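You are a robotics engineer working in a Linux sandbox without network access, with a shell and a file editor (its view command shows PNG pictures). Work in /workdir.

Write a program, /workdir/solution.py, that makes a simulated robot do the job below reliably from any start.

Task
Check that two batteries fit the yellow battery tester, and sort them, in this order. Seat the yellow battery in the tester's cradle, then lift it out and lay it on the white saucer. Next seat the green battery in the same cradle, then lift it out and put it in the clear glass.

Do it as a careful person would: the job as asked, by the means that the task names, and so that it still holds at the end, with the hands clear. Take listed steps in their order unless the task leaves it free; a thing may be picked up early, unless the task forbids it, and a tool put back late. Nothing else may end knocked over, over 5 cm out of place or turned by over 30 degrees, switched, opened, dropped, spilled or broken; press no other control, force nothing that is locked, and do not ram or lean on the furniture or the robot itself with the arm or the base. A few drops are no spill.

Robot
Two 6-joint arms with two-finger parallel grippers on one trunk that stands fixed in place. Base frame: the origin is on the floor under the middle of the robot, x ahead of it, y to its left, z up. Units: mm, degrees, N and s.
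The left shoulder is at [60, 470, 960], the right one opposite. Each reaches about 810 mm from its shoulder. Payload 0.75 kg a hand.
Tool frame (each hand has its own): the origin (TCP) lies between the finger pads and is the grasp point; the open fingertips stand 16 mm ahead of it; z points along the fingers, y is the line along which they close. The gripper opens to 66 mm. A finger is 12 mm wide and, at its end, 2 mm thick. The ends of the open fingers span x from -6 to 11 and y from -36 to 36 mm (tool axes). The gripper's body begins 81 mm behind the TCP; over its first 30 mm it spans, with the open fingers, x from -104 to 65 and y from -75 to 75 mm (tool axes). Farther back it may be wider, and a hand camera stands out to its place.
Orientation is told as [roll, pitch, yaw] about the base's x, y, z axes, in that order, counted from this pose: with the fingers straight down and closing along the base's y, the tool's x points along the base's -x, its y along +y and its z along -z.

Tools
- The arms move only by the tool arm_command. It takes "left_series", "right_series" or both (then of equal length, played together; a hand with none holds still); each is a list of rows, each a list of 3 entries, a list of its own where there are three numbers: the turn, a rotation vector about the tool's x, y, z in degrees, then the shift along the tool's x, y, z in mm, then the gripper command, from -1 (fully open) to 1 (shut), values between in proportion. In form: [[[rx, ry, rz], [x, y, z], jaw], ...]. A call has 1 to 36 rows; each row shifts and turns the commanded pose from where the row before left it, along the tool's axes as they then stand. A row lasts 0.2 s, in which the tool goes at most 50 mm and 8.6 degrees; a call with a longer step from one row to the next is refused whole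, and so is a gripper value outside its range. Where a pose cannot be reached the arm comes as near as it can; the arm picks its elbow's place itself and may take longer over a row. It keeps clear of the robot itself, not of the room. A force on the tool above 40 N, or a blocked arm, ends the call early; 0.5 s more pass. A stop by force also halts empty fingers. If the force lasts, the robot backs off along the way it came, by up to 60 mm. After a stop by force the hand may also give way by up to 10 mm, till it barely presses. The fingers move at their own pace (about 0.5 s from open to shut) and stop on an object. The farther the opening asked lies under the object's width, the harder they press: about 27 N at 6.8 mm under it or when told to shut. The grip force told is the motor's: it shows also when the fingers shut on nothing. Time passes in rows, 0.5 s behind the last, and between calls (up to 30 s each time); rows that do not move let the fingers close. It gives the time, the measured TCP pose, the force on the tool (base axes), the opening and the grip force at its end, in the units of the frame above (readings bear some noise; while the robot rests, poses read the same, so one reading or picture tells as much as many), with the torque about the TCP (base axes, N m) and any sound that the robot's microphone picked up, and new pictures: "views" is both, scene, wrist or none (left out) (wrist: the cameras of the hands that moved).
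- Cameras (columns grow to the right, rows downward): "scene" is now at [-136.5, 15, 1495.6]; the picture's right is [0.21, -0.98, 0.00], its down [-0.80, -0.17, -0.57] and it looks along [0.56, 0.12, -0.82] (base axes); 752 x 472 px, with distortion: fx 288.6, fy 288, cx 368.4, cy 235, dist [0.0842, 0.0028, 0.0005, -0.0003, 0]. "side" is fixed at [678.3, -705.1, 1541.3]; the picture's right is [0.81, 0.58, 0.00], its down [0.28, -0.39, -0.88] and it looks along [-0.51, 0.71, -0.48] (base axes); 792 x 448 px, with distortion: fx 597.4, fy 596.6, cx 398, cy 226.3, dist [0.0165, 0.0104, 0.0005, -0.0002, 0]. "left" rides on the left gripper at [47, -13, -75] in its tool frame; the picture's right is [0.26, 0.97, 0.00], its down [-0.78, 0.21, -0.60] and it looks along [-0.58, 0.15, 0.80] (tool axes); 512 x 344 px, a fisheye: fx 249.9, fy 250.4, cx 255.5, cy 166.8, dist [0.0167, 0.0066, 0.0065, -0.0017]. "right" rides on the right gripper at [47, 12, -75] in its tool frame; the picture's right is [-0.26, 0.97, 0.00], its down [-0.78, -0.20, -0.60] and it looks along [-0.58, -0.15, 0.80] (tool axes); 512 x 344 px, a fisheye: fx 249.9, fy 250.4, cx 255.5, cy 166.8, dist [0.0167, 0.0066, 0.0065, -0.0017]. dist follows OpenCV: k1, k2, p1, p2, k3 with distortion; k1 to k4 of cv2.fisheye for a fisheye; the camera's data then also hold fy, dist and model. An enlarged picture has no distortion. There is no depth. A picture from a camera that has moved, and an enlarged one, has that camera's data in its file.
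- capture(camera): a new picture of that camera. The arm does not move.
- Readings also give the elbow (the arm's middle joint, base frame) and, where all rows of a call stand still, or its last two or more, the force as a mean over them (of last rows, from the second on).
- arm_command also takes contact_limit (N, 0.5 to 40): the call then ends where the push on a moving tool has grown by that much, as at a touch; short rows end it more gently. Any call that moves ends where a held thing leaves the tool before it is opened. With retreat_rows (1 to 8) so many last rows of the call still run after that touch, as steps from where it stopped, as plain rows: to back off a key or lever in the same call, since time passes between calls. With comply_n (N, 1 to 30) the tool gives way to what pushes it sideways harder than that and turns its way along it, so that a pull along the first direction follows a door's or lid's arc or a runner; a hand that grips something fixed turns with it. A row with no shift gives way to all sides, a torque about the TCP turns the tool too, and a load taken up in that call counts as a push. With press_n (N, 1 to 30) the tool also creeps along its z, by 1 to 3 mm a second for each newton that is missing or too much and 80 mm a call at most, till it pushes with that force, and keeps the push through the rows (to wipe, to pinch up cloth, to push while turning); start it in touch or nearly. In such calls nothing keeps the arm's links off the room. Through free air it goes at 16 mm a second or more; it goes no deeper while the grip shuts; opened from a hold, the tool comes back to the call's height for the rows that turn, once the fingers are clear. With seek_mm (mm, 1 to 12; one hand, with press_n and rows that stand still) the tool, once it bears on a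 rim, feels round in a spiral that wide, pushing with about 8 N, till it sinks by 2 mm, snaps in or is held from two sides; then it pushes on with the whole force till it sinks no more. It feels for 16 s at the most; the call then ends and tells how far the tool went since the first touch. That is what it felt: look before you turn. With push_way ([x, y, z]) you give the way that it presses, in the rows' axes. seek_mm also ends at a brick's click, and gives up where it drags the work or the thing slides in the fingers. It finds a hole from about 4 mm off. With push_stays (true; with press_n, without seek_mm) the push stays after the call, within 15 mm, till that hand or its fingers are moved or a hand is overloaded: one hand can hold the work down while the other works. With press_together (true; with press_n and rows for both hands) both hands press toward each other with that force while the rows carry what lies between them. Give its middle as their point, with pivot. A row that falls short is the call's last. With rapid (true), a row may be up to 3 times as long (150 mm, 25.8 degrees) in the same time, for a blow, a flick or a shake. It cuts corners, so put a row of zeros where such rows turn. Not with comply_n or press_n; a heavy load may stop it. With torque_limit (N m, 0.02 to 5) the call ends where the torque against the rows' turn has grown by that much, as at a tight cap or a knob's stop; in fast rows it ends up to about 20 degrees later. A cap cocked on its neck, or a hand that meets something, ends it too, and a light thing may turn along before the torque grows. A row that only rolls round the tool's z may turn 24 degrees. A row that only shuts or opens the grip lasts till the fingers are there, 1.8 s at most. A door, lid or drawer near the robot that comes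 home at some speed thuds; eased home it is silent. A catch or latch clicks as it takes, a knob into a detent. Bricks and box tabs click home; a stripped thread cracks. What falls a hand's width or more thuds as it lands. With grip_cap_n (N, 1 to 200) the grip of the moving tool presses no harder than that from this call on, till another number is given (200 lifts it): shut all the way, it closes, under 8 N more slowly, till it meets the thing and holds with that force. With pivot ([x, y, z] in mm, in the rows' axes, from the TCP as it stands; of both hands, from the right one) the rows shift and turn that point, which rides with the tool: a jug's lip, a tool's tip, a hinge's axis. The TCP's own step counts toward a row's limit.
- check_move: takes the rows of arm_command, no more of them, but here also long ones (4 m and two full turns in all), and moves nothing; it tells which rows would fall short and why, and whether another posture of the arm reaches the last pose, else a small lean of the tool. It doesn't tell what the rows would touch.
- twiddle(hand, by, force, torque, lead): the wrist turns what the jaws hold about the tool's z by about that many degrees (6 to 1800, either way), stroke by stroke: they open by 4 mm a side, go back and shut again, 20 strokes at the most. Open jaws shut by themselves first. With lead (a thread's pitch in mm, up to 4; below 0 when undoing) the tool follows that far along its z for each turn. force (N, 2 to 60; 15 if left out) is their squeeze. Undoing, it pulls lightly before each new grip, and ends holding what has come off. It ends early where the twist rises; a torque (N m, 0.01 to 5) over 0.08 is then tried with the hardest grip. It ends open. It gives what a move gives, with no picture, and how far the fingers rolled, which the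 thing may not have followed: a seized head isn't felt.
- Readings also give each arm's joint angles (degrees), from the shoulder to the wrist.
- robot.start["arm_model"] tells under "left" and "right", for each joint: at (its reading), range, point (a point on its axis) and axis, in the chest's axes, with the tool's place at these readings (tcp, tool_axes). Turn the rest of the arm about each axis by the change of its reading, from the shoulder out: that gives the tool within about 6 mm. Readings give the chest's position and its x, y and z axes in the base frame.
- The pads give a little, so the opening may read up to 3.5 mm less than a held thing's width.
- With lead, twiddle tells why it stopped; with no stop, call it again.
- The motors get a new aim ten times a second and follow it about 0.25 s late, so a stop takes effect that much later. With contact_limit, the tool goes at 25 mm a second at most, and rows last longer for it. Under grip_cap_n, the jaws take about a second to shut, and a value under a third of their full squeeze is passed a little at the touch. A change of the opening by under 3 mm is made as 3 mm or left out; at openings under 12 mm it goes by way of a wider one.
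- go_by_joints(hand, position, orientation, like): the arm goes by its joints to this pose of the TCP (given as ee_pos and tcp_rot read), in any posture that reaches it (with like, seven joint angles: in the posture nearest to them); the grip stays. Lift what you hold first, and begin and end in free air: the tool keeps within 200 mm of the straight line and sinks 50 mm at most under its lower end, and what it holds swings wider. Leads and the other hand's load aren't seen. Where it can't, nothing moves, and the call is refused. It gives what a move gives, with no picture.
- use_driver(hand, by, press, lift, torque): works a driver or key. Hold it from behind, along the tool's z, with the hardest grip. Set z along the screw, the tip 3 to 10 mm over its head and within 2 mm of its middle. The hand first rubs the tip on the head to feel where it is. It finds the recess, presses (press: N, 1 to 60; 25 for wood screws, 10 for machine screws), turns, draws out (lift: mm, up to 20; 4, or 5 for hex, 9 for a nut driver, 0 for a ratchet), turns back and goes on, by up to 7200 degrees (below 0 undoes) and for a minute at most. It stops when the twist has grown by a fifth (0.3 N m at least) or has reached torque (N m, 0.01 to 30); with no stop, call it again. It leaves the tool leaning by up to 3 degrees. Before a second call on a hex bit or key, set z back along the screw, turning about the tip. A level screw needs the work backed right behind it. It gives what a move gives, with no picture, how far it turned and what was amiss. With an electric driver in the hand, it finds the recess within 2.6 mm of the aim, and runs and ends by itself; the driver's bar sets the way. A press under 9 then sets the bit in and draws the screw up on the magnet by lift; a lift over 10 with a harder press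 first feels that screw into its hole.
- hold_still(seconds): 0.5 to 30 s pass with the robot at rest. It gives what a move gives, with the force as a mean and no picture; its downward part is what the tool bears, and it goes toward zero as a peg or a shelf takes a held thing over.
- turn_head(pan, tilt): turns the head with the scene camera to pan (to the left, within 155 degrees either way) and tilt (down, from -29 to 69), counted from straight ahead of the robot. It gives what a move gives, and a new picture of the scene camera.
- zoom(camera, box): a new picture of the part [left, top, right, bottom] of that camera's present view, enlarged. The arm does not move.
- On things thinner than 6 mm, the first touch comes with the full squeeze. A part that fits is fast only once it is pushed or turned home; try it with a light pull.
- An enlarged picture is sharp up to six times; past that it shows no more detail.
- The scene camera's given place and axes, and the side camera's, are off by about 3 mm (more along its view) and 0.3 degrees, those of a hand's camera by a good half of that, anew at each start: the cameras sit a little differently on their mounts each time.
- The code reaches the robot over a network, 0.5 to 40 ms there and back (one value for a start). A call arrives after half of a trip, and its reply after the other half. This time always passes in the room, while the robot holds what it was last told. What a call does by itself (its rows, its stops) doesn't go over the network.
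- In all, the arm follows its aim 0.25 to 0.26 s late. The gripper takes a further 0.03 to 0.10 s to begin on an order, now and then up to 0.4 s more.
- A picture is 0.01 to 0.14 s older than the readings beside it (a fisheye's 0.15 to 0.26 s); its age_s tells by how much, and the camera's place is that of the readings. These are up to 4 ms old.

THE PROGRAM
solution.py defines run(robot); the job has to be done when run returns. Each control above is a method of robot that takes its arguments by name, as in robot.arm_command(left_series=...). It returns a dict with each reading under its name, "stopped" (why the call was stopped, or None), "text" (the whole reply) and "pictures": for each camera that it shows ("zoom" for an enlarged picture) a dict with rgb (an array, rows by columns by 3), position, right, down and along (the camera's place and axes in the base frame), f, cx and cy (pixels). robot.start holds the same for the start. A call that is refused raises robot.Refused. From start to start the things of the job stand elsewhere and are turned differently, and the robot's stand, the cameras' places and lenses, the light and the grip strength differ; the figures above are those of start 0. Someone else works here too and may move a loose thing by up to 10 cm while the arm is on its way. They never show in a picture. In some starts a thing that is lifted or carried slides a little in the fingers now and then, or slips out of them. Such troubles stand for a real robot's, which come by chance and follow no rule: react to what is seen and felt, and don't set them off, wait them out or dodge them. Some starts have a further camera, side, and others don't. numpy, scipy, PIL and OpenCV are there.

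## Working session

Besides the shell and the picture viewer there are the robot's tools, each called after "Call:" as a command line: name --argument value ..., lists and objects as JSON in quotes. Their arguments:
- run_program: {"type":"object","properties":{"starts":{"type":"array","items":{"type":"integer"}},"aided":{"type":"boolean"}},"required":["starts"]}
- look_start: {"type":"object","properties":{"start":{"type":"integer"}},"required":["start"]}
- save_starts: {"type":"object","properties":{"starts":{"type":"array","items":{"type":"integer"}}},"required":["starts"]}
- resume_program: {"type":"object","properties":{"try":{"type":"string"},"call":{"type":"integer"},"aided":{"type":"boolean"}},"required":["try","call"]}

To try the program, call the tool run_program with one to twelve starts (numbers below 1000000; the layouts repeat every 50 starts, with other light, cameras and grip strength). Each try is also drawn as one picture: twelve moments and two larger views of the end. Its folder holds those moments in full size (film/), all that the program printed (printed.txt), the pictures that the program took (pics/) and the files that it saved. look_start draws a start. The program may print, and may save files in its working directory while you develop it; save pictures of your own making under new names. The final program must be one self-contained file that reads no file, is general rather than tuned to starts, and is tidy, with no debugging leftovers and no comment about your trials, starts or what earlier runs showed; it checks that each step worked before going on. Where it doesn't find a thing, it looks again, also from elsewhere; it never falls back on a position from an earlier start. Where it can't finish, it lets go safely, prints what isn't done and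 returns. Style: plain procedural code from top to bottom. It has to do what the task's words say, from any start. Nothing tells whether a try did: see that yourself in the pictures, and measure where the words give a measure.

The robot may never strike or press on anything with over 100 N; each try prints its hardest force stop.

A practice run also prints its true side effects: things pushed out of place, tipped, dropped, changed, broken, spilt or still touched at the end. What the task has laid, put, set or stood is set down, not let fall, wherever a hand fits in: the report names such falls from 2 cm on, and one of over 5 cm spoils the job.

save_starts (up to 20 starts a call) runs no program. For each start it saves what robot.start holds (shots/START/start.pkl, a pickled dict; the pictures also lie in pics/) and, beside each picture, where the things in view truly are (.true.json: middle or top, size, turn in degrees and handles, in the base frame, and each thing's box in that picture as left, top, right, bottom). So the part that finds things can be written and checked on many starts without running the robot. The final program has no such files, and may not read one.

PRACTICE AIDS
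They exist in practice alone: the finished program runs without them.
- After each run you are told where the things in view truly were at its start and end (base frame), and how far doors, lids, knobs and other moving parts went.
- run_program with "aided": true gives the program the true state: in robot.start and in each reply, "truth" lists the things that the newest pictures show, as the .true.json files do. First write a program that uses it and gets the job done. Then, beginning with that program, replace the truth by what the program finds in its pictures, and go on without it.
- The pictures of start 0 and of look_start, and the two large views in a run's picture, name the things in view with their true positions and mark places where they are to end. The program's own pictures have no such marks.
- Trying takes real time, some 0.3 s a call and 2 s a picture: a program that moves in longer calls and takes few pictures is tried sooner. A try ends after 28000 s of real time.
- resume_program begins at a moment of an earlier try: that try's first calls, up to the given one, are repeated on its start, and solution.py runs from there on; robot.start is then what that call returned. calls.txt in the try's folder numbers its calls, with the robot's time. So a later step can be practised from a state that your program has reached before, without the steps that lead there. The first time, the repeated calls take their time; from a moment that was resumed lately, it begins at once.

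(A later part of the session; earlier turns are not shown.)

Call:
run_program --starts '[3,5,7,8]' --aided true

```text
start 3: the program ran to its end; ended at 268 s after 154 calls; force stops 0; side effects: rechargeable battery was let fall 3 cm into its place; picture: runs/013_start3/film.png
truly, at the start (base frame, mm): rechargeable battery middle [259.0, 34.0, 887.0], turned -150.0 degrees; battery tester cradle top [352.0, 150.0, 898.0], turned 0.0 degrees; saucer middle [410.0, -90.0, 889.0], turned 178.0 degrees; rechargeable battery middle [252.0, 135.0, 887.0], turned -179.0 degrees; water glass middle [332.0, 335.0, 926.0], turned 92.0 degrees; battery test button middle [392.0, 150.0, 900.0], slid to -0.0 (shut 0.0, open 2.0); battery tester middle [390.0, 150.0, 893.0], turned -90.0 degrees; encoder enter key middle [404.0, 443.0, 917.0], slid to -0.0 (shut 0.0, open 2.0); encoder nine key middle [427.0, 443.0, 917.0], slid to -0.0 (shut 0.0, open 2.0); encoder zero key middle [404.0, 468.0, 917.0], slid to -0.0 (shut 0.0, open 2.0); encoder six key middle [450.0, 443.0, 917.0], slid to -0.0 (shut 0.0, open 2.0); encoder eight key middle [427.0, 468.0, 917.0], slid to -0.0 (shut 0.0, open 2.0); encoder three key middle [473.0, 443.0, 917.0], slid to -0.0 (shut 0.0, open 2.0); returned key card middle [278.0, 460.0, 880.0], turned -98.0 degrees; encoder five key middle [450.0, 468.0, 917.0], slid to -0.0 (shut 0.0, open 2.0); encoder clear key middle [404.0, 493.0, 917.0], slid to -0.0 (shut 0.0, open 2.0)
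truly, at the end (base frame, mm): rechargeable battery middle [383.0, 147.0, 905.0], turned 103.0 degrees; battery tester cradle top [358.0, 148.0, 898.0], turned 10.0 degrees; saucer middle [410.0, -90.0, 889.0], turned 178.0 degrees; rechargeable battery middle [252.0, 135.0, 887.0], turned -179.0 degrees; water glass middle [332.0, 335.0, 926.0], turned 92.0 degrees; encoder enter key middle [404.0, 443.0, 917.0], slid to -0.0 (shut 0.0, open 2.0); encoder nine key middle [427.0, 443.0, 917.0], slid to -0.0 (shut 0.0, open 2.0); encoder zero key middle [404.0, 468.0, 917.0], slid to -0.0 (shut 0.0, open 2.0); encoder eight key middle [427.0, 468.0, 917.0], slid to -0.0 (shut 0.0, open 2.0); encoder six key middle [450.0, 443.0, 917.0], slid to -0.0 (shut 0.0, open 2.0); encoder clear key middle [404.0, 493.0, 917.0], slid to -0.0 (shut 0.0, open 2.0); returned key card middle [278.0, 460.0, 880.0], turned -98.0 degrees; encoder five key middle [450.0, 468.0, 917.0], slid to -0.0 (shut 0.0, open 2.0); encoder seven key middle [427.0, 493.0, 917.0], slid to -0.0 (shut 0.0, open 2.0); encoder three key middle [473.0, 443.0, 917.0], slid to -0.0 (shut 0.0, open 2.0); encoder four key middle [450.0, 493.0, 917.0], slid to -0.0 (shut 0.0, open 2.0)
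truly, parts that move: battery test button slides from 0 (shut) to 2 (open) mm: -0 at the start, -0 to 0.8 on the way, -0 at the end; encoder enter key slides from 0 (shut) to 2 (open) mm: -0 at the start, -0 to -0 on the way, -0 at the end; encoder nine key slides from 0 (shut) to 2 (open) mm: -0 at the start, -0 to -0 on the way, -0 at the end; encoder zero key slides from 0 (shut) to 2 (open) mm: -0 at the start, -0 to -0 on the way, -0 at the end; encoder six key slides from 0 (shut) to 2 (open) mm: -0 at the start, -0 to -0 on the way, -0 at the end; encoder eight key slides from 0 (shut) to 2 (open) mm: -0 at the start, -0 to -0 on the way, -0 at the end; encoder three key slides from 0 (shut) to 2 (open) mm: -0 at the start, -0 to -0 on the way, -0 at the end; encoder five key slides from 0 (shut) to 2 (open) mm: -0 at the start, -0 to -0 on the way, -0 at the end
(0, 0, 35, 0) [  2.  -3.   7. -90.] 6
(1, 7, 9, 0) [ -2.   6.  11. -89.] 46
(5, -3, 35, 10) [ -3.   2.   7. -90.] 46
(23, 5, 6, 0) [ 21.   6.   7. -91.] 5
(0, 0, 9, 50) [-13.   1.  12. -55.] 27
(68, -8, 6, 70) [ 68.  -9.   9. -19.] 33
(-6, 2, 35, -5) [24. -5.  7. 93.] 22

start 5: the program ran to its end; ended at 122 s after 76 calls; force stops 0; side effects: cell on the floor; picture: runs/013_start5/film.png
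truly, at the start (base frame, mm): rechargeable battery middle [420.0, 82.0, 887.0], turned 22.0 degrees; battery tester cradle top [352.0, 200.0, 898.0], turned 0.0 degrees; saucer middle [404.0, -67.0, 889.0], turned -54.0 degrees; rechargeable battery middle [254.0, 341.0, 887.0], turned -57.0 degrees; water glass middle [385.0, 349.0, 926.0], turned 117.0 degrees; encoder enter key middle [404.0, 493.0, 917.0], slid to -0.0 (shut 0.0, open 2.0); encoder zero key middle [404.0, 518.0, 917.0], slid to -0.0 (shut 0.0, open 2.0); encoder nine key middle [427.0, 493.0, 917.0], slid to -0.0 (shut 0.0, open 2.0); encoder clear key middle [404.0, 543.0, 917.0], slid to -0.0 (shut 0.0, open 2.0); encoder eight key middle [427.0, 518.0, 917.0], slid to -0.0 (shut 0.0, open 2.0); encoder six key middle [450.0, 493.0, 917.0], slid to -0.0 (shut 0.0, open 2.0); returned key card middle [278.0, 510.0, 880.0], turned -98.0 degrees; encoder seven key middle [427.0, 543.0, 917.0], slid to -0.0 (shut 0.0, open 2.0); encoder five key middle [450.0, 518.0, 917.0], slid to -0.0 (shut 0.0, open 2.0); encoder three key middle [473.0, 493.0, 917.0], slid to -0.0 (shut 0.0, open 2.0); encoder four key middle [450.0, 543.0, 917.0], slid to -0.0 (shut 0.0, open 2.0)
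truly, at the end (base frame, mm): rechargeable battery middle [261.0, 75.0, 7.0], turned -89.0 degrees; battery tester cradle top [352.0, 200.0, 898.0], turned 0.0 degrees; saucer middle [404.0, -67.0, 889.0], turned -54.0 degrees; rechargeable battery middle [254.0, 341.0, 887.0], turned -57.0 degrees; water glass middle [385.0, 349.0, 926.0], turned 117.0 degrees; encoder enter key middle [404.0, 493.0, 917.0], slid to -0.0 (shut 0.0, open 2.0); encoder nine key middle [427.0, 493.0, 917.0], slid to -0.0 (shut 0.0, open 2.0); encoder zero key middle [404.0, 518.0, 917.0], slid to -0.0 (shut 0.0, open 2.0); encoder six key middle [450.0, 493.0, 917.0], slid to -0.0 (shut 0.0, open 2.0); battery test button middle [392.0, 200.0, 900.0], slid to -0.0 (shut 0.0, open 2.0); encoder eight key middle [427.0, 518.0, 917.0], slid to -0.0 (shut 0.0, open 2.0); battery tester middle [390.0, 200.0, 893.0], turned -90.0 degrees; returned key card middle [278.0, 510.0, 880.0], turned -98.0 degrees; encoder clear key middle [404.0, 543.0, 917.0], slid to -0.0 (shut 0.0, open 2.0); encoder three key middle [473.0, 493.0, 917.0], slid to -0.0 (shut 0.0, open 2.0); encoder five key middle [450.0, 518.0, 917.0], slid to -0.0 (shut 0.0, open 2.0)
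truly, parts that move: encoder enter key slides from 0 (shut) to 2 (open) mm: -0 at the start, -0 to -0 on the way, -0 at the end; encoder zero key slides from 0 (shut) to 2 (open) mm: -0 at the start, -0 to -0 on the way, -0 at the end; encoder nine key slides from 0 (shut) to 2 (open) mm: -0 at the start, -0 to -0 on the way, -0 at the end; encoder clear key slides from 0 (shut) to 2 (open) mm: -0 at the start, -0 to -0 on the way, -0 at the end; encoder eight key slides from 0 (shut) to 2 (open) mm: -0 at the start, -0 to -0 on the way, -0 at the end; encoder six key slides from 0 (shut) to 2 (open) mm: -0 at the start, -0 to -0 on the way, -0 at the end; encoder seven key slides from 0 (shut) to 2 (open) mm: -0 at the start, -0 to -0 on the way, -0 at the end; encoder five key slides from 0 (shut) to 2 (open) mm: -0 at the start, -0 to -0 on the way, -0 at the end
(0, 0, 35, 0) [ 2.  3.  7. 90.] 10
(1, 7, 9, 0) [-1.  5. 11. 86.] 28
(5, -3, 35, 10) [ -91. -125. -891.  -89.] 113
RuntimeError('the yellow battery is out of reach')

start 7: the program ran to its end; ended at 267 s after 152 calls; force stops 0; side effects: rechargeable battery was let fall 2 cm into its place; picture: runs/013_start7/film.png
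truly, at the start (base frame, mm): rechargeable battery middle [226.0, 105.0, 887.0], turned -68.0 degrees; battery tester cradle top [352.0, 150.0, 898.0], turned 0.0 degrees; saucer middle [371.0, -110.0, 889.0], turned 86.0 degrees; rechargeable battery middle [424.0, 251.0, 887.0], turned 118.0 degrees; water glass middle [278.0, 344.0, 926.0], turned -103.0 degrees; encoder enter key middle [404.0, 443.0, 917.0], slid to -0.0 (shut 0.0, open 2.0); returned key card middle [278.0, 460.0, 880.0], turned -98.0 degrees; encoder zero key middle [404.0, 468.0, 917.0], slid to -0.0 (shut 0.0, open 2.0); encoder nine key middle [427.0, 443.0, 917.0], slid to -0.0 (shut 0.0, open 2.0); encoder eight key middle [427.0, 468.0, 917.0], slid to -0.0 (shut 0.0, open 2.0); encoder clear key middle [404.0, 493.0, 917.0], slid to -0.0 (shut 0.0, open 2.0); encoder six key middle [450.0, 443.0, 917.0], slid to -0.0 (shut 0.0, open 2.0); encoder seven key middle [427.0, 493.0, 917.0], slid to -0.0 (shut 0.0, open 2.0); encoder five key middle [450.0, 468.0, 917.0], slid to -0.0 (shut 0.0, open 2.0); encoder three key middle [473.0, 443.0, 917.0], slid to -0.0 (shut 0.0, open 2.0); battery test button middle [392.0, 150.0, 900.0], slid to -0.0 (shut 0.0, open 2.0)
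truly, at the end (base frame, mm): rechargeable battery middle [358.0, 152.0, 905.0], turned 90.0 degrees; battery tester cradle top [356.0, 151.0, 898.0], turned 0.0 degrees; saucer middle [371.0, -110.0, 889.0], turned 86.0 degrees; rechargeable battery middle [424.0, 251.0, 887.0], turned 118.0 degrees; water glass middle [278.0, 344.0, 926.0], turned -103.0 degrees; encoder enter key middle [404.0, 443.0, 917.0], slid to -0.0 (shut 0.0, open 2.0); encoder nine key middle [427.0, 443.0, 917.0], slid to -0.0 (shut 0.0, open 2.0); encoder zero key middle [404.0, 468.0, 917.0], slid to -0.0 (shut 0.0, open 2.0); encoder eight key middle [427.0, 468.0, 917.0], slid to -0.0 (shut 0.0, open 2.0); encoder six key middle [450.0, 443.0, 917.0], slid to -0.0 (shut 0.0, open 2.0); encoder clear key middle [404.0, 493.0, 917.0], slid to -0.0 (shut 0.0, open 2.0); returned key card middle [278.0, 460.0, 880.0], turned -98.0 degrees; encoder five key middle [450.0, 468.0, 917.0], slid to -0.0 (shut 0.0, open 2.0); encoder seven key middle [427.0, 493.0, 917.0], slid to -0.0 (shut 0.0, open 2.0); encoder three key middle [473.0, 443.0, 917.0], slid to -0.0 (shut 0.0, open 2.0); encoder four key middle [450.0, 493.0, 917.0], slid to -0.0 (shut 0.0, open 2.0)
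truly, parts that move: encoder enter key slides from 0 (shut) to 2 (open) mm: -0 at the start, -0 to -0 on the way, -0 at the end; encoder zero key slides from 0 (shut) to 2 (open) mm: -0 at the start, -0 to -0 on the way, -0 at the end; encoder nine key slides from 0 (shut) to 2 (open) mm: -0 at the start, -0 to -0 on the way, -0 at the end; encoder eight key slides from 0 (shut) to 2 (open) mm: -0 at the start, -0 to -0 on the way, -0 at the end; encoder clear key slides from 0 (shut) to 2 (open) mm: -0 at the start, -0 to -0 on the way, -0 at the end; encoder six key slides from 0 (shut) to 2 (open) mm: -0 at the start, -0 to -0 on the way, -0 at the end; encoder seven key slides from 0 (shut) to 2 (open) mm: -0 at the start, -0 to -0 on the way, -0 at the end; encoder five key slides from 0 (shut) to 2 (open) mm: -0 at the start, -0 to -0 on the way, -0 at the end
(0, 0, 35, 0) [  2.   0.   7. -90.] 10
(1, 7, 9, 0) [ -3.   5.  11. -91.] 64
(5, -3, 35, 10) [  3.  -2.   7. -90.] 104
(23, 5, 6, 0) [ 21.   5.   7. -90.] 132
(0, 0, 9, 50) [ -2.  -1.  12. -39.] 135
(68, -8, 6, 70) [ 70.  -7.   9. -20.] 133
(-6, 2, 35, -5) [ 2.  1.  7. 90.] 23

start 8: the program ran to its end; ended at 276 s after 152 calls; force stops 0; side effects: none; picture: runs/013_start8/film.png
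truly, at the start (base frame, mm): rechargeable battery middle [294.0, 224.0, 887.0], turned 125.0 degrees; battery tester cradle top [352.0, 200.0, 898.0], turned 0.0 degrees; saucer middle [409.0, 15.0, 889.0], turned -173.0 degrees; rechargeable battery middle [233.0, 211.0, 887.0], turned -72.0 degrees; water glass middle [366.0, 314.0, 926.0], turned 19.0 degrees; battery test button middle [392.0, 200.0, 900.0], slid to -0.0 (shut 0.0, open 2.0); battery tester middle [390.0, 200.0, 893.0], turned -90.0 degrees; encoder enter key middle [404.0, 493.0, 917.0], slid to -0.0 (shut 0.0, open 2.0); encoder nine key middle [427.0, 493.0, 917.0], slid to -0.0 (shut 0.0, open 2.0); returned key card middle [278.0, 510.0, 880.0], turned -98.0 degrees; encoder zero key middle [404.0, 518.0, 917.0], slid to -0.0 (shut 0.0, open 2.0); encoder six key middle [450.0, 493.0, 917.0], slid to -0.0 (shut 0.0, open 2.0); encoder eight key middle [427.0, 518.0, 917.0], slid to -0.0 (shut 0.0, open 2.0); encoder clear key middle [404.0, 543.0, 917.0], slid to -0.0 (shut 0.0, open 2.0); encoder three key middle [473.0, 493.0, 917.0], slid to -0.0 (shut 0.0, open 2.0); encoder five key middle [450.0, 518.0, 917.0], slid to -0.0 (shut 0.0, open 2.0)
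truly, at the end (base frame, mm): rechargeable battery middle [361.0, 192.0, 910.0], turned 5.0 degrees; battery tester cradle top [354.0, 200.0, 898.0], turned -3.0 degrees; saucer middle [409.0, 15.0, 889.0], turned -173.0 degrees; rechargeable battery middle [233.0, 211.0, 887.0], turned -72.0 degrees; water glass middle [366.0, 314.0, 926.0], turned 19.0 degrees; encoder enter key middle [404.0, 493.0, 917.0], slid to -0.0 (shut 0.0, open 2.0); encoder nine key middle [427.0, 493.0, 917.0], slid to -0.0 (shut 0.0, open 2.0); encoder zero key middle [404.0, 518.0, 917.0], slid to -0.0 (shut 0.0, open 2.0); encoder six key middle [450.0, 493.0, 917.0], slid to -0.0 (shut 0.0, open 2.0); battery test button middle [394.0, 198.0, 900.0], slid to -0.0 (shut 0.0, open 2.0); encoder eight key middle [427.0, 518.0, 917.0], slid to -0.0 (shut 0.0, open 2.0); returned key card middle [278.0, 510.0, 880.0], turned -98.0 degrees; encoder clear key middle [404.0, 543.0, 917.0], slid to -0.0 (shut 0.0, open 2.0); battery tester middle [392.0, 198.0, 893.0], turned -93.0 degrees; encoder three key middle [473.0, 493.0, 917.0], slid to -0.0 (shut 0.0, open 2.0); encoder five key middle [450.0, 518.0, 917.0], slid to -0.0 (shut 0.0, open 2.0)
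truly, parts that move: battery test button slides from 0 (shut) to 2 (open) mm: -0 at the start, -0 to -0 on the way, -0 at the end; encoder enter key slides from 0 (shut) to 2 (open) mm: -0 at the start, -0 to -0 on the way, -0 at the end; encoder nine key slides from 0 (shut) to 2 (open) mm: -0 at the start, -0 to -0 on the way, -0 at the end; encoder zero key slides from 0 (shut) to 2 (open) mm: -0 at the start, -0 to -0 on the way, -0 at the end; encoder six key slides from 0 (shut) to 2 (open) mm: -0 at the start, -0 to -0 on the way, -0 at the end; encoder eight key slides from 0 (shut) to 2 (open) mm: -0 at the start, -0 to -0 on the way, -0 at the end; encoder clear key slides from 0 (shut) to 2 (open) mm: -0 at the start, -0 to -0 on the way, -0 at the end; encoder three key slides from 0 (shut) to 2 (open) mm: -0 at the start, -0 to -0 on the way, -0 at the end
(0, 0, 35, 0) [ 1.  1.  7. 90.] 7
(1, 7, 9, 0) [  2.   5.  11. -90.] 14
(5, -3, 35, 10) [  3.   0.   7. -90.] 103
(23, 5, 6, 0) [24.  3.  7. 86.] 73
(0, 0, 9, 50) [ -6.  -3.  12. -37.] 81
(68, -8, 6, 70) [ 68.  -7.   9. -20.] 78
(-6, 2, 35, -5) [ 7. -8. 12.  8.] 63
```

```bash
cd /workdir && wc -l core.py dev.py && sed -n 1,420p core.py
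```

```text
  915 core.py
   60 dev.py
  975 total
"""Seat two batteries in the tester in turn, then put the yellow one on the saucer and the green one in the glass.

The head camera finds the things. Their outlines are then fitted in enlarged pictures, and one Kalman filter keeps
their poses together with the errors of the joints and of the cameras' mounts. Lengths are in mm, angles in degrees,
and a pose is a 4 x 4 matrix.
"""
from itertools import product
from types import SimpleNamespace

import cv2
import numpy as np
from numpy.linalg import inv, norm
from scipy.ndimage import map_coordinates
from scipy.spatial.transform import Rotation

HANDS = ("left", "right")
BATTERIES = ("yellow battery", "green battery")
STATES = HANDS + BATTERIES + ("tester", "saucer", "glass", "scene camera", "left camera", "right camera")
JOINTS = [0, 1, 3, 4, 5, 6]
ELBOW = 2

COUNTER = 880.0
SEARCH_AREA = ((160, 620), (-340, 560))
BATTERY_RADIUS, BATTERY_HALF = 6.9, 24.2
GLASS_HEIGHT, GLASS_FLOOR, GLASS_RIM, GLASS_FLOOR_RADIUS, GLASS_WALL = 92.0, 12.0, 33.6, 25.5, 3.6
SAUCER_RADII, SAUCER_HEIGHTS = (0, 40, 48, 70), (8, 8, 15, 18)

# The tester's parts about the middle of the cradle's floor: middle, half size, rounding, edge directions, yellow or not.
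TESTER_PARTS = (
    ((37.9, 0, -9), (60, 45, 9), 4.9, (0, 1), 1),
    ((12, 0, 2.1), (2, 26, 2.1), 1.5, (1,), -1),
    ((-12, 0, 2.1), (2, 26, 2.1), 1.5, (1,), -1),
    ((0, 30.9, 7), (14, 3, 0.1), 0, (0,), -1),
    ((0, -30.9, 7), (14, 3, 0.1), 0, (0,), -1),
    ((40, 0, 1.9), (8, 17, 1.9), 1, (0, 1), -1),
    ((75, 0, 0.2), (12, 32, 0.1), 0, (0, 1), -1),
)
TESTER_HEIGHT, RAIL_HEIGHT = 18.0, 4.8

# Sections of a finger in the tool frame: z, x from and to, y from and to (counted from half the opening).
FINGER = ((16, -1.3, 8.6, -0.15, 1.5), (-28, -17.5, 17.2, 4.3, 21.3), (-39, -22, 20, 5, 25), (-46, -31, 31, 4, 26),
          (-58, -30, 30, 4, 26))
# Boxes round the rail, the two camera housings and the wrist, in the tool frame.
HAND_BODY = (((-32, -78, -100), (14, 78, -76)), ((-108, -24, -135), (-55, 24, -92)), ((44, -24, -94), (66, 24, -72)),
             ((-40, -28, -200), (22, 28, -100)))
GRIP_POINT = np.array([3.5, 0, 12])
FINGERS_DOWN = np.diag([-1.0, 1, -1, 1])
APPROACH_GAP, CRADLE_GAP, RELEASE_GAP = 27.0, 23.0, 18.5
EASY_REACH, FULL_REACH = 552.0, 596.0
FRICTION = np.array([0.15, 1.1, 0.35, 0.1, 0.2, 0.15])
NUDGE = (2, 2, 0, 0, 0, 1.5)
LEAST_STEP = np.array([0.05, 0.1, 0.2, 0.1, 0.08, 0.2])


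# ---------------------------------------------------------------- geometry

def pose(shift=(0, 0, 0), turn=(0, 0, 0)):
    matrix = np.eye(4)
    matrix[:3, :3] = cv2.Rodrigues(np.radians(np.array(turn, float)))[0]
    matrix[:3, 3] = shift
    return matrix


def twist(matrix):
    """Shift and rotation vector of a pose."""
    return np.r_[matrix[:3, 3], Rotation.from_matrix(matrix[:3, :3]).as_rotvec(degrees=True)]


def apply(matrix, points):
    return np.asarray(points, float) @ matrix[:3, :3].T + matrix[:3, 3]


def unit(vectors):
    return vectors / (norm(vectors, axis=-1, keepdims=True) + 1e-12)


def raised(matrix, height):
    return pose((0, 0, height)) @ matrix


def box_corners(low, high):
    return np.array([(x, y, z) for z in (low[2], high[2]) for y in (low[1], high[1]) for x in (low[0], high[0])], float)


def fill(corners, counts):
    """A grid of points through the solid with these eight corners."""
    x, y, z = (np.linspace((1, 0), (0, 1), count) for count in counts)
    return np.einsum("ak,bj,ci,kjid->abcd", z, y, x, corners.reshape(2, 2, 2, 3)).reshape(-1, 3)


def finger_solids(gap, sections=FINGER):
    return [np.array([(x, side * (gap / 2 + y), z) for z, *bounds in pair for y in bounds[2:] for x in bounds[:2]])
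            for pair in zip(sections, sections[1:]) for side in (1, -1)]


def hand_points(gap):
    fingers = finger_solids(gap)
    return np.vstack([fill(solid, (3, 2, 30)) for solid in fingers[:2]] + [fill(solid, (3, 2, 3)) for solid in fingers[2:]]
                     + [fill(box_corners(*box), (3, 7, 3)) for box in HAND_BODY])


def battery_points():
    angles = np.radians(np.arange(0, 360, 30))
    return np.array([(x, 7 * np.cos(a), 7 * np.sin(a)) for x in (-25, 0, 25) for a in angles])


# ---------------------------------------------------------------- outlines: points and outward normals, seen from an eye

def solid_outline(corners, rounding, directions, eye):
    points, normals = [], []
    for direction, index in product(directions, range(8)):
        if index >> direction & 1:
            continue
        first, last = corners[index], corners[index | 1 << direction]
        normal = unit(np.cross(last - first, first - eye))
        depths = (corners - first) @ normal
        if depths.max() > 1e-6 and depths.min() < -1e-6:
            continue
        normal = -normal * np.sign(depths.sum())
        inset = 1.3 * unit(last - first)
        edge = np.linspace(first + inset, last - inset, int(norm(last - first) / 2.4))
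        points.append(edge + rounding * normal)
        normals.append(np.tile(normal, (len(edge), 1)))
    return np.vstack(points), np.vstack(normals)


def ring_outline(radius, height, thickness, sides, eye):
    angles = np.radians(np.arange(0, 360, 5))
    radial = np.c_[np.cos(angles), np.sin(angles), 0 * angles]
    circle = radius * radial + (0, 0, height)
    normals = unit(np.cross(circle - eye, np.cross((0, 0, 1), radial)))
    return [(circle + side * thickness / 2 * normals, side * normals) for side in sides]


def battery_outline(eye):
    axis = np.array([1.0, 0, 0])
    toward = unit(eye * (0, 1, 1))
    across = np.cross(axis, toward)
    grazing = np.arccos(min(1, BATTERY_RADIUS / norm(eye[1:])))
    pieces = []
    for side in (1, -1):
        normal = np.cos(grazing) * toward + side * np.sin(grazing) * across
        line = np.outer(np.linspace(2 - BATTERY_HALF, BATTERY_HALF - 2, 20), axis)
        pieces.append((line + BATTERY_RADIUS * normal, np.tile(normal, (20, 1))))
        angles = np.linspace(-1.1, 1.1, 10) + (np.pi if side * eye[0] > BATTERY_HALF else 0)
        radial = np.outer(np.cos(angles), toward) + np.outer(np.sin(angles), across)
        arc = side * BATTERY_HALF * axis + (BATTERY_RADIUS - 0.3) * radial
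        normals = unit(np.cross(np.cross(axis, radial), arc - eye))
        pieces.append((arc, normals * np.sign(side * normals[:, :1])))
    return pieces


def outline(name, eye, gap=0):
    if name == "tester":
        pieces = []
        for middle, half, rounding, directions, sign in TESTER_PARTS:
            inner = np.array(half) - rounding
            points, normals = solid_outline(box_corners(middle - inner, middle + inner), rounding, directions, eye)
            pieces.append((points, sign * normals))
    elif name == "glass":
        pieces = ring_outline(GLASS_RIM, GLASS_HEIGHT - 0.8, GLASS_WALL, (1, -1), eye)
    elif name == "saucer":
        pieces = ring_outline(SAUCER_RADII[-1] - 0.7, SAUCER_HEIGHTS[-1] - 1, 2, (1,), eye)
    elif name == "fingers":
        pieces = [solid_outline(solid, 0, (0, 2), eye) for solid in finger_solids(gap, FINGER[:2])]
        pieces = [(points[points[:, 2] > -20], normals[points[:, 2] > -20]) for points, normals in pieces]
    else:
        pieces = battery_outline(eye)
    return np.vstack([points for points, _ in pieces]), np.vstack([normals for _, normals in pieces])


# ---------------------------------------------------------------- pictures

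def told_pose(picture):
    matrix = pose(picture["position"])
    matrix[:3, :3] = Rotation.from_matrix(np.c_[picture["right"], picture["down"], picture["along"]]).as_matrix()
    return matrix


def pixels(picture, points):
    """Where points that are given in the camera's frame show in its picture."""
    flat = points[:, :2] / np.maximum(points[:, 2:], 1)
    radius = norm(flat, axis=1, keepdims=True) + 1e-9
    if picture.get("model") == "fisheye":
        angle = np.arctan(radius)
        flat = flat * angle / radius * np.polyval([*picture["dist"][::-1], 1], angle ** 2)
    elif picture.get("model") == "radial":
        flat = flat * np.polyval([picture["dist"][1], picture["dist"][0], 1], radius ** 2)
    return flat * (picture["f"], picture.get("fy", picture["f"])) + (picture["cx"], picture["cy"])


def sample(image, places, outside=np.nan):
    return map_coordinates(image, [places[..., 1], places[..., 0]], order=1, cval=outside)


def likeness(rgb, name, scale):
    """How much each pixel looks like the thing: about 1 on it and 0 round it. The scale is in pixels to a millimetre."""
    red, green, blue = cv2.split(np.log(cv2.GaussianBlur(rgb.astype(np.float32), (0, 0), 0.7) + 5))
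    if name in ("tester", "yellow battery"):
        return np.clip(np.minimum((green - blue - 0.4) / 0.6, (0.75 - red + green) / 0.2), 0, 1.1)
    if name == "green battery":
        return np.clip(np.minimum((green - red + 0.15) / 0.6, (green - blue + 0.05) / 0.2), 0, 1)
    if name == "fingers":
        return np.clip((np.log(130) - red) / 0.8, 0, 1)
    pale = np.clip(1.2 - abs(blue - red + 0.1) / 0.5, 0, 1) * np.clip((red - np.log(45)) / 0.6, 0, 1)
    if name == "saucer":
        return pale
    width = int(7 * scale) | 1
    ridge = cv2.morphologyEx(blue, cv2.MORPH_TOPHAT, np.ones((width, width)))
    return np.clip((ridge - 0.03) / 0.2, 0, 1) * np.minimum(1.5 * pale, 1)


def drawn_outline(picture, view, name, gap):
    """The outline's points, their pixels, their normals in the picture and the pixels to a millimetre."""
    points, normals = outline(name, inv(view)[:3, 3], gap)
    places = pixels(picture, apply(view, points))
    outward = pixels(picture, apply(view, points + normals)) - places
    return points, places, unit(outward), np.median(norm(outward, axis=1))


def slide_outline(picture, colour, view, name, gap, span):
    """The view, shifted across the line of sight to where the outline matches best."""
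    points, places, outward, scale = drawn_outline(picture, view, name, gap)
    steps = np.linspace(-span, span, 2 * int(span) + 1) * scale
    shifts = np.array(list(product(steps, steps)))[:, None]
    contrast = sample(colour, places - 1.7 * scale * outward + shifts) - sample(colour, places + 1.7 * scale * outward + shifts)
    shift = shifts[np.nan_to_num(contrast).sum(axis=1).argmax(), 0]
    middle = apply(view, points.mean(axis=0))
    ways = unit(np.array([np.cross((0, 1, 0), middle), np.cross(middle, (1, 0, 0))]))
    rates = pixels(picture, middle + ways) - pixels(picture, middle[None])
    return pose(np.linalg.solve(rates.T, shift) @ ways) @ view


def find_edges(colour, channels, places, outward, reach):
    """How far out from each place the thing's colour ends, and whether it does."""
    steps = np.arange(-reach - 2, reach + 2.01, 0.5)
    lines = places[:, None] + steps[:, None] * outward[:, None]
    profile = sample(colour, lines)
    drop = np.nan_to_num(profile[:, :-8] - profile[:, 8:])
    steep = np.nan_to_num(profile[:, 3:-5] - profile[:, 5:-3])
    best = ((drop + steep) * (1 - 0.4 * abs(steps[4:-4]) / reach)).argmax(axis=1)
    rows = np.arange(len(places))
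    shades = np.stack([sample(channel, lines, 0) for channel in channels], axis=-1)
    change = np.einsum("ijk,ik->ij", np.diff(shades, axis=1), shades[rows, best + 8] - shades[rows, best])
    between = steps[:-1] + 0.25
    near = abs(between - steps[best + 4][:, None]) < 2.3
    weights = np.maximum(change, 0) * np.maximum(np.nan_to_num(-np.diff(profile)), 0) ** 2 * near + 1e-9
    return weights @ between / weights.sum(axis=1), drop[rows, best] > 0.22


def fit_outline(picture, colour, expected, spread, name, gap):
    """Fit the thing's pose near the expected view: its change, the covariance left and the share of edges that agree."""
    span = np.clip(4 * np.sqrt(np.linalg.eigvalsh(spread[:3, :3])[-1]), 4, 25)
    change = np.r_[twist(inv(expected) @ slide_outline(picture, colour, expected, name, gap, span)), 0]
    channels = cv2.split(cv2.GaussianBlur(picture["rgb"].astype(np.float32), (0, 0), 0.6))
    # The seventh unknown is how far blur puts all edges out of place.
    prior = np.diag([0.0] * 6 + [4.0])
    prior[:6, :6] = inv(spread)
    for reach in (3, 2, 1.2, 0.8, 0.8):
        points, places, outward, scale = drawn_outline(picture, expected @ pose(change[:3], change[3:6]), name, gap)
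        reach = max(2.5, round(reach * scale))
        offsets, found = find_edges(colour, channels, places, outward, reach)
        for _ in range(3):
            trials = change + np.vstack([np.zeros(7), 0.01 * np.eye(7)])
            misses = np.array([((pixels(picture, apply(expected @ pose(trial[:3], trial[3:6]), points)) - places)
                                * outward).sum(axis=1) + trial[6] - offsets for trial in trials])
            slopes = 100 * (misses[1:] - misses[0])
            weights = found / (1 + (5 * misses[0] / reach) ** 2)
            information = slopes * weights @ slopes.T + prior
            change = change - np.linalg.solve(information, slopes @ (weights * misses[0]) + prior @ change)
    agree = found & (abs(misses[0]) < max(1.2, 0.45 * scale))
    shown = np.isfinite(sample(colour, places + 2 * outward) + sample(colour, places - 2 * outward))
    return change[:6], inv(information)[:6, :6], agree.sum() / max(shown.sum(), 0.4 * len(points))


# ---------------------------------------------------------------- the arms' kinematics

def chain(model, joints):
    """The tool's pose in the chest's frame, and a point on each joint's axis with its direction."""
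    moved, points, axes = np.eye(4), [], []
    for index, angle in zip(JOINTS, joints):
        axis, point = unit(np.array(model["axis"][index])), np.array(model["point"][index])
        points.append(apply(moved, point))
        axes.append(moved[:3, :3] @ axis)
        turn = pose(turn=axis * (angle - model["at"][index]))
        turn[:3, 3] = point - turn[:3, :3] @ point
        moved = moved @ turn
    return moved, np.array(points), np.array(axes)


def forward(arm, joints):
    return arm.chest @ chain(arm.model, joints)[0] @ arm.tool


def stretch(arm, target):
    """The way from the shoulder to the wrist."""
    return apply(target, arm.wrist) - arm.shoulder


def inverse(arm, target, guess, stiff=False):
    """The joint angles near the guess for a tool pose, or for the nearest pose within reach.

    With a stiff elbow the tool leans a little instead, which is more exact: the elbow moves in jerks.
    """
    way = stretch(arm, target)
    joints, target = np.array(guess, float), inv(arm.chest) @ pose(unit(way) * min(0, FULL_REACH - norm(way))) @ target
    lever = 20 if stiff else 200
    for _ in range(40):
        moved, points, axes = chain(arm.model, joints)
        tool = moved @ arm.tool
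        error = np.r_[target[:3, 3] - tool[:3, 3], lever * np.radians(twist(target @ inv(tool))[3:])]
        slopes = np.c_[np.cross(axes, tool[:3, 3] - points), lever * axes]
        slopes[ELBOW] *= not stiff
        step = np.degrees(np.linalg.solve(slopes @ slopes.T + 4 * np.eye(6), slopes @ error))
        joints += step / max(1, abs(step).max() / 25)
        joints[ELBOW] = max(joints[ELBOW], 18)
        if abs(step).max() < 0.05:
            break
    return joints


def posture(arm, target):
    """The true joint angles for a tool pose, with the elbow up and the forearm untwisted."""
    moved, points, axes = chain(arm.model, (0, 20, 70, 0, 80, 0))
    outward = target[:3, 3] - apply(arm.chest, points[1])
    waist = np.degrees(np.arctan2(outward[1], outward[0])) * np.sign(axes[0, 2])
    joints = np.array([waist, 20, 70, 0, 80, 0])
    turn = inv(forward(arm, joints)) @ target
    joints[5] = np.degrees(np.arctan2(turn[1, 0], turn[0, 0])) * np.sign(axes[5] @ (moved @ arm.tool)[:3, 2])
    joints = inverse(arm, target, joints)
    joints[5] = (joints[5] + 180) % 360 - 180
    return joints


def read_pose(reply, hand):
    matrix = pose(reply[hand + "_ee_pos"])
    matrix[:3, :3] = Rotation.from_euler("xyz", reply[hand + "_tcp_rot"], degrees=True).as_matrix()
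    return matrix @ FINGERS_DOWN


# ---------------------------------------------------------------- what is known of the arms, the cameras and the things

def slot(name):
    return slice(6 * STATES.index(name), 6 * STATES.index(name) + 6)


def doubt(world, name, deviations):
    world.covariance[slot(name), slot(name)] += np.diag(np.square(deviations))


def assume(world, name, frame, deviations):
    world.frames[name] = frame
    world.covariance[slot(name), :] = world.covariance[:, slot(name)] = 0
    doubt(world, name, deviations)


def new_world(robot):
    start = robot.start
    world = SimpleNamespace(robot=robot, arms={}, frames={}, holder={}, lenses=dict(start["pictures"]),
                            covariance=np.zeros((6 * len(STATES), 6 * len(STATES))))
    for hand in HANDS:
        model = start["arm_model"][hand]
        arm = SimpleNamespace(model=model, chest=pose(start["chest position"]), tool=pose(model["tcp"]),
                              errors=np.zeros(6), sag=np.zeros(6),
                              gap=start[hand + "_finger_gap"], asked_gap=start[hand + "_finger_gap"])
        arm.tool[:3, :3] = Rotation.from_matrix(np.array(model["tool_axes"]).T).as_matrix()
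        arm.shoulder = apply(arm.chest, model["point"][1])
        arm.wrist = apply(inv(arm.tool), model["point"][5])
        arm.joints = inverse(arm, read_pose(start, hand), np.array(start[hand + "_joint angles"])[JOINTS])
        arm.aim = arm.joints.copy()
        world.arms[hand] = arm
        doubt(world, hand, (1.2, 1, 1, 2.5, 2, 2.5))
        mount = inv(read_pose(start, hand)) @ told_pose(start["pictures"][hand])
        assume(world, hand + " camera", mount, (2, 2, 3, 0.2, 0.2, 0.2))
    return world


def tool_pose(world, hand, change=0):
    arm = world.arms[hand]
    return forward(arm, arm.joints + arm.errors + change)


def frame_of(world, name, change):
    return world.frames[name] @ pose(*change[slot(name)].reshape(2, 3))


def camera_pose(world, camera, change):
    mount = told_pose(world.lenses[camera]) if camera == "scene" else tool_pose(world, camera, change[slot(camera)])
    return mount @ frame_of(world, camera + " camera", change)


def view_of(world, camera, name, change=np.zeros(6 * len(STATES))):
    """The thing's pose in the camera's frame, if the estimate were changed by so much."""
    if name == "fingers":
        return inv(frame_of(world, camera + " camera", change))
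    if name in world.holder:
        return inv(frame_of(world, camera + " camera", change)) @ frame_of(world, name, change)
    view = inv(camera_pose(world, camera, change))
    return view if name == "room" else view @ frame_of(world, name, change)


def hidden_pixels(world, picture, camera, name):
    """Where the hands or a held battery cover the thing."""
    solids = []
    for hand, arm in world.arms.items():
        parts = finger_solids(arm.gap) if name != "fingers" else []
        parts += [apply(world.frames[held], battery_points()) for held in world.holder
                  if world.holder[held] == hand and held != name]
        if camera == "scene":
            parts += [box_corners(*box) for box in HAND_BODY]
        if camera in ("scene", hand):
            view = view_of(world, camera, "room") @ tool_pose(world, hand)
            solids += [apply(view, part) for part in parts]
    mask = np.zeros(picture["rgb"].shape[:2], np.uint8)
    for solid in solids:
        if solid[:, 2].min() > 1:
            cv2.fillConvexPoly(mask, cv2.convexHull(np.round(pixels(picture, solid)).astype(np.int32)), 1)
    return cv2.dilate(mask, np.ones((5, 5))) > 0
```

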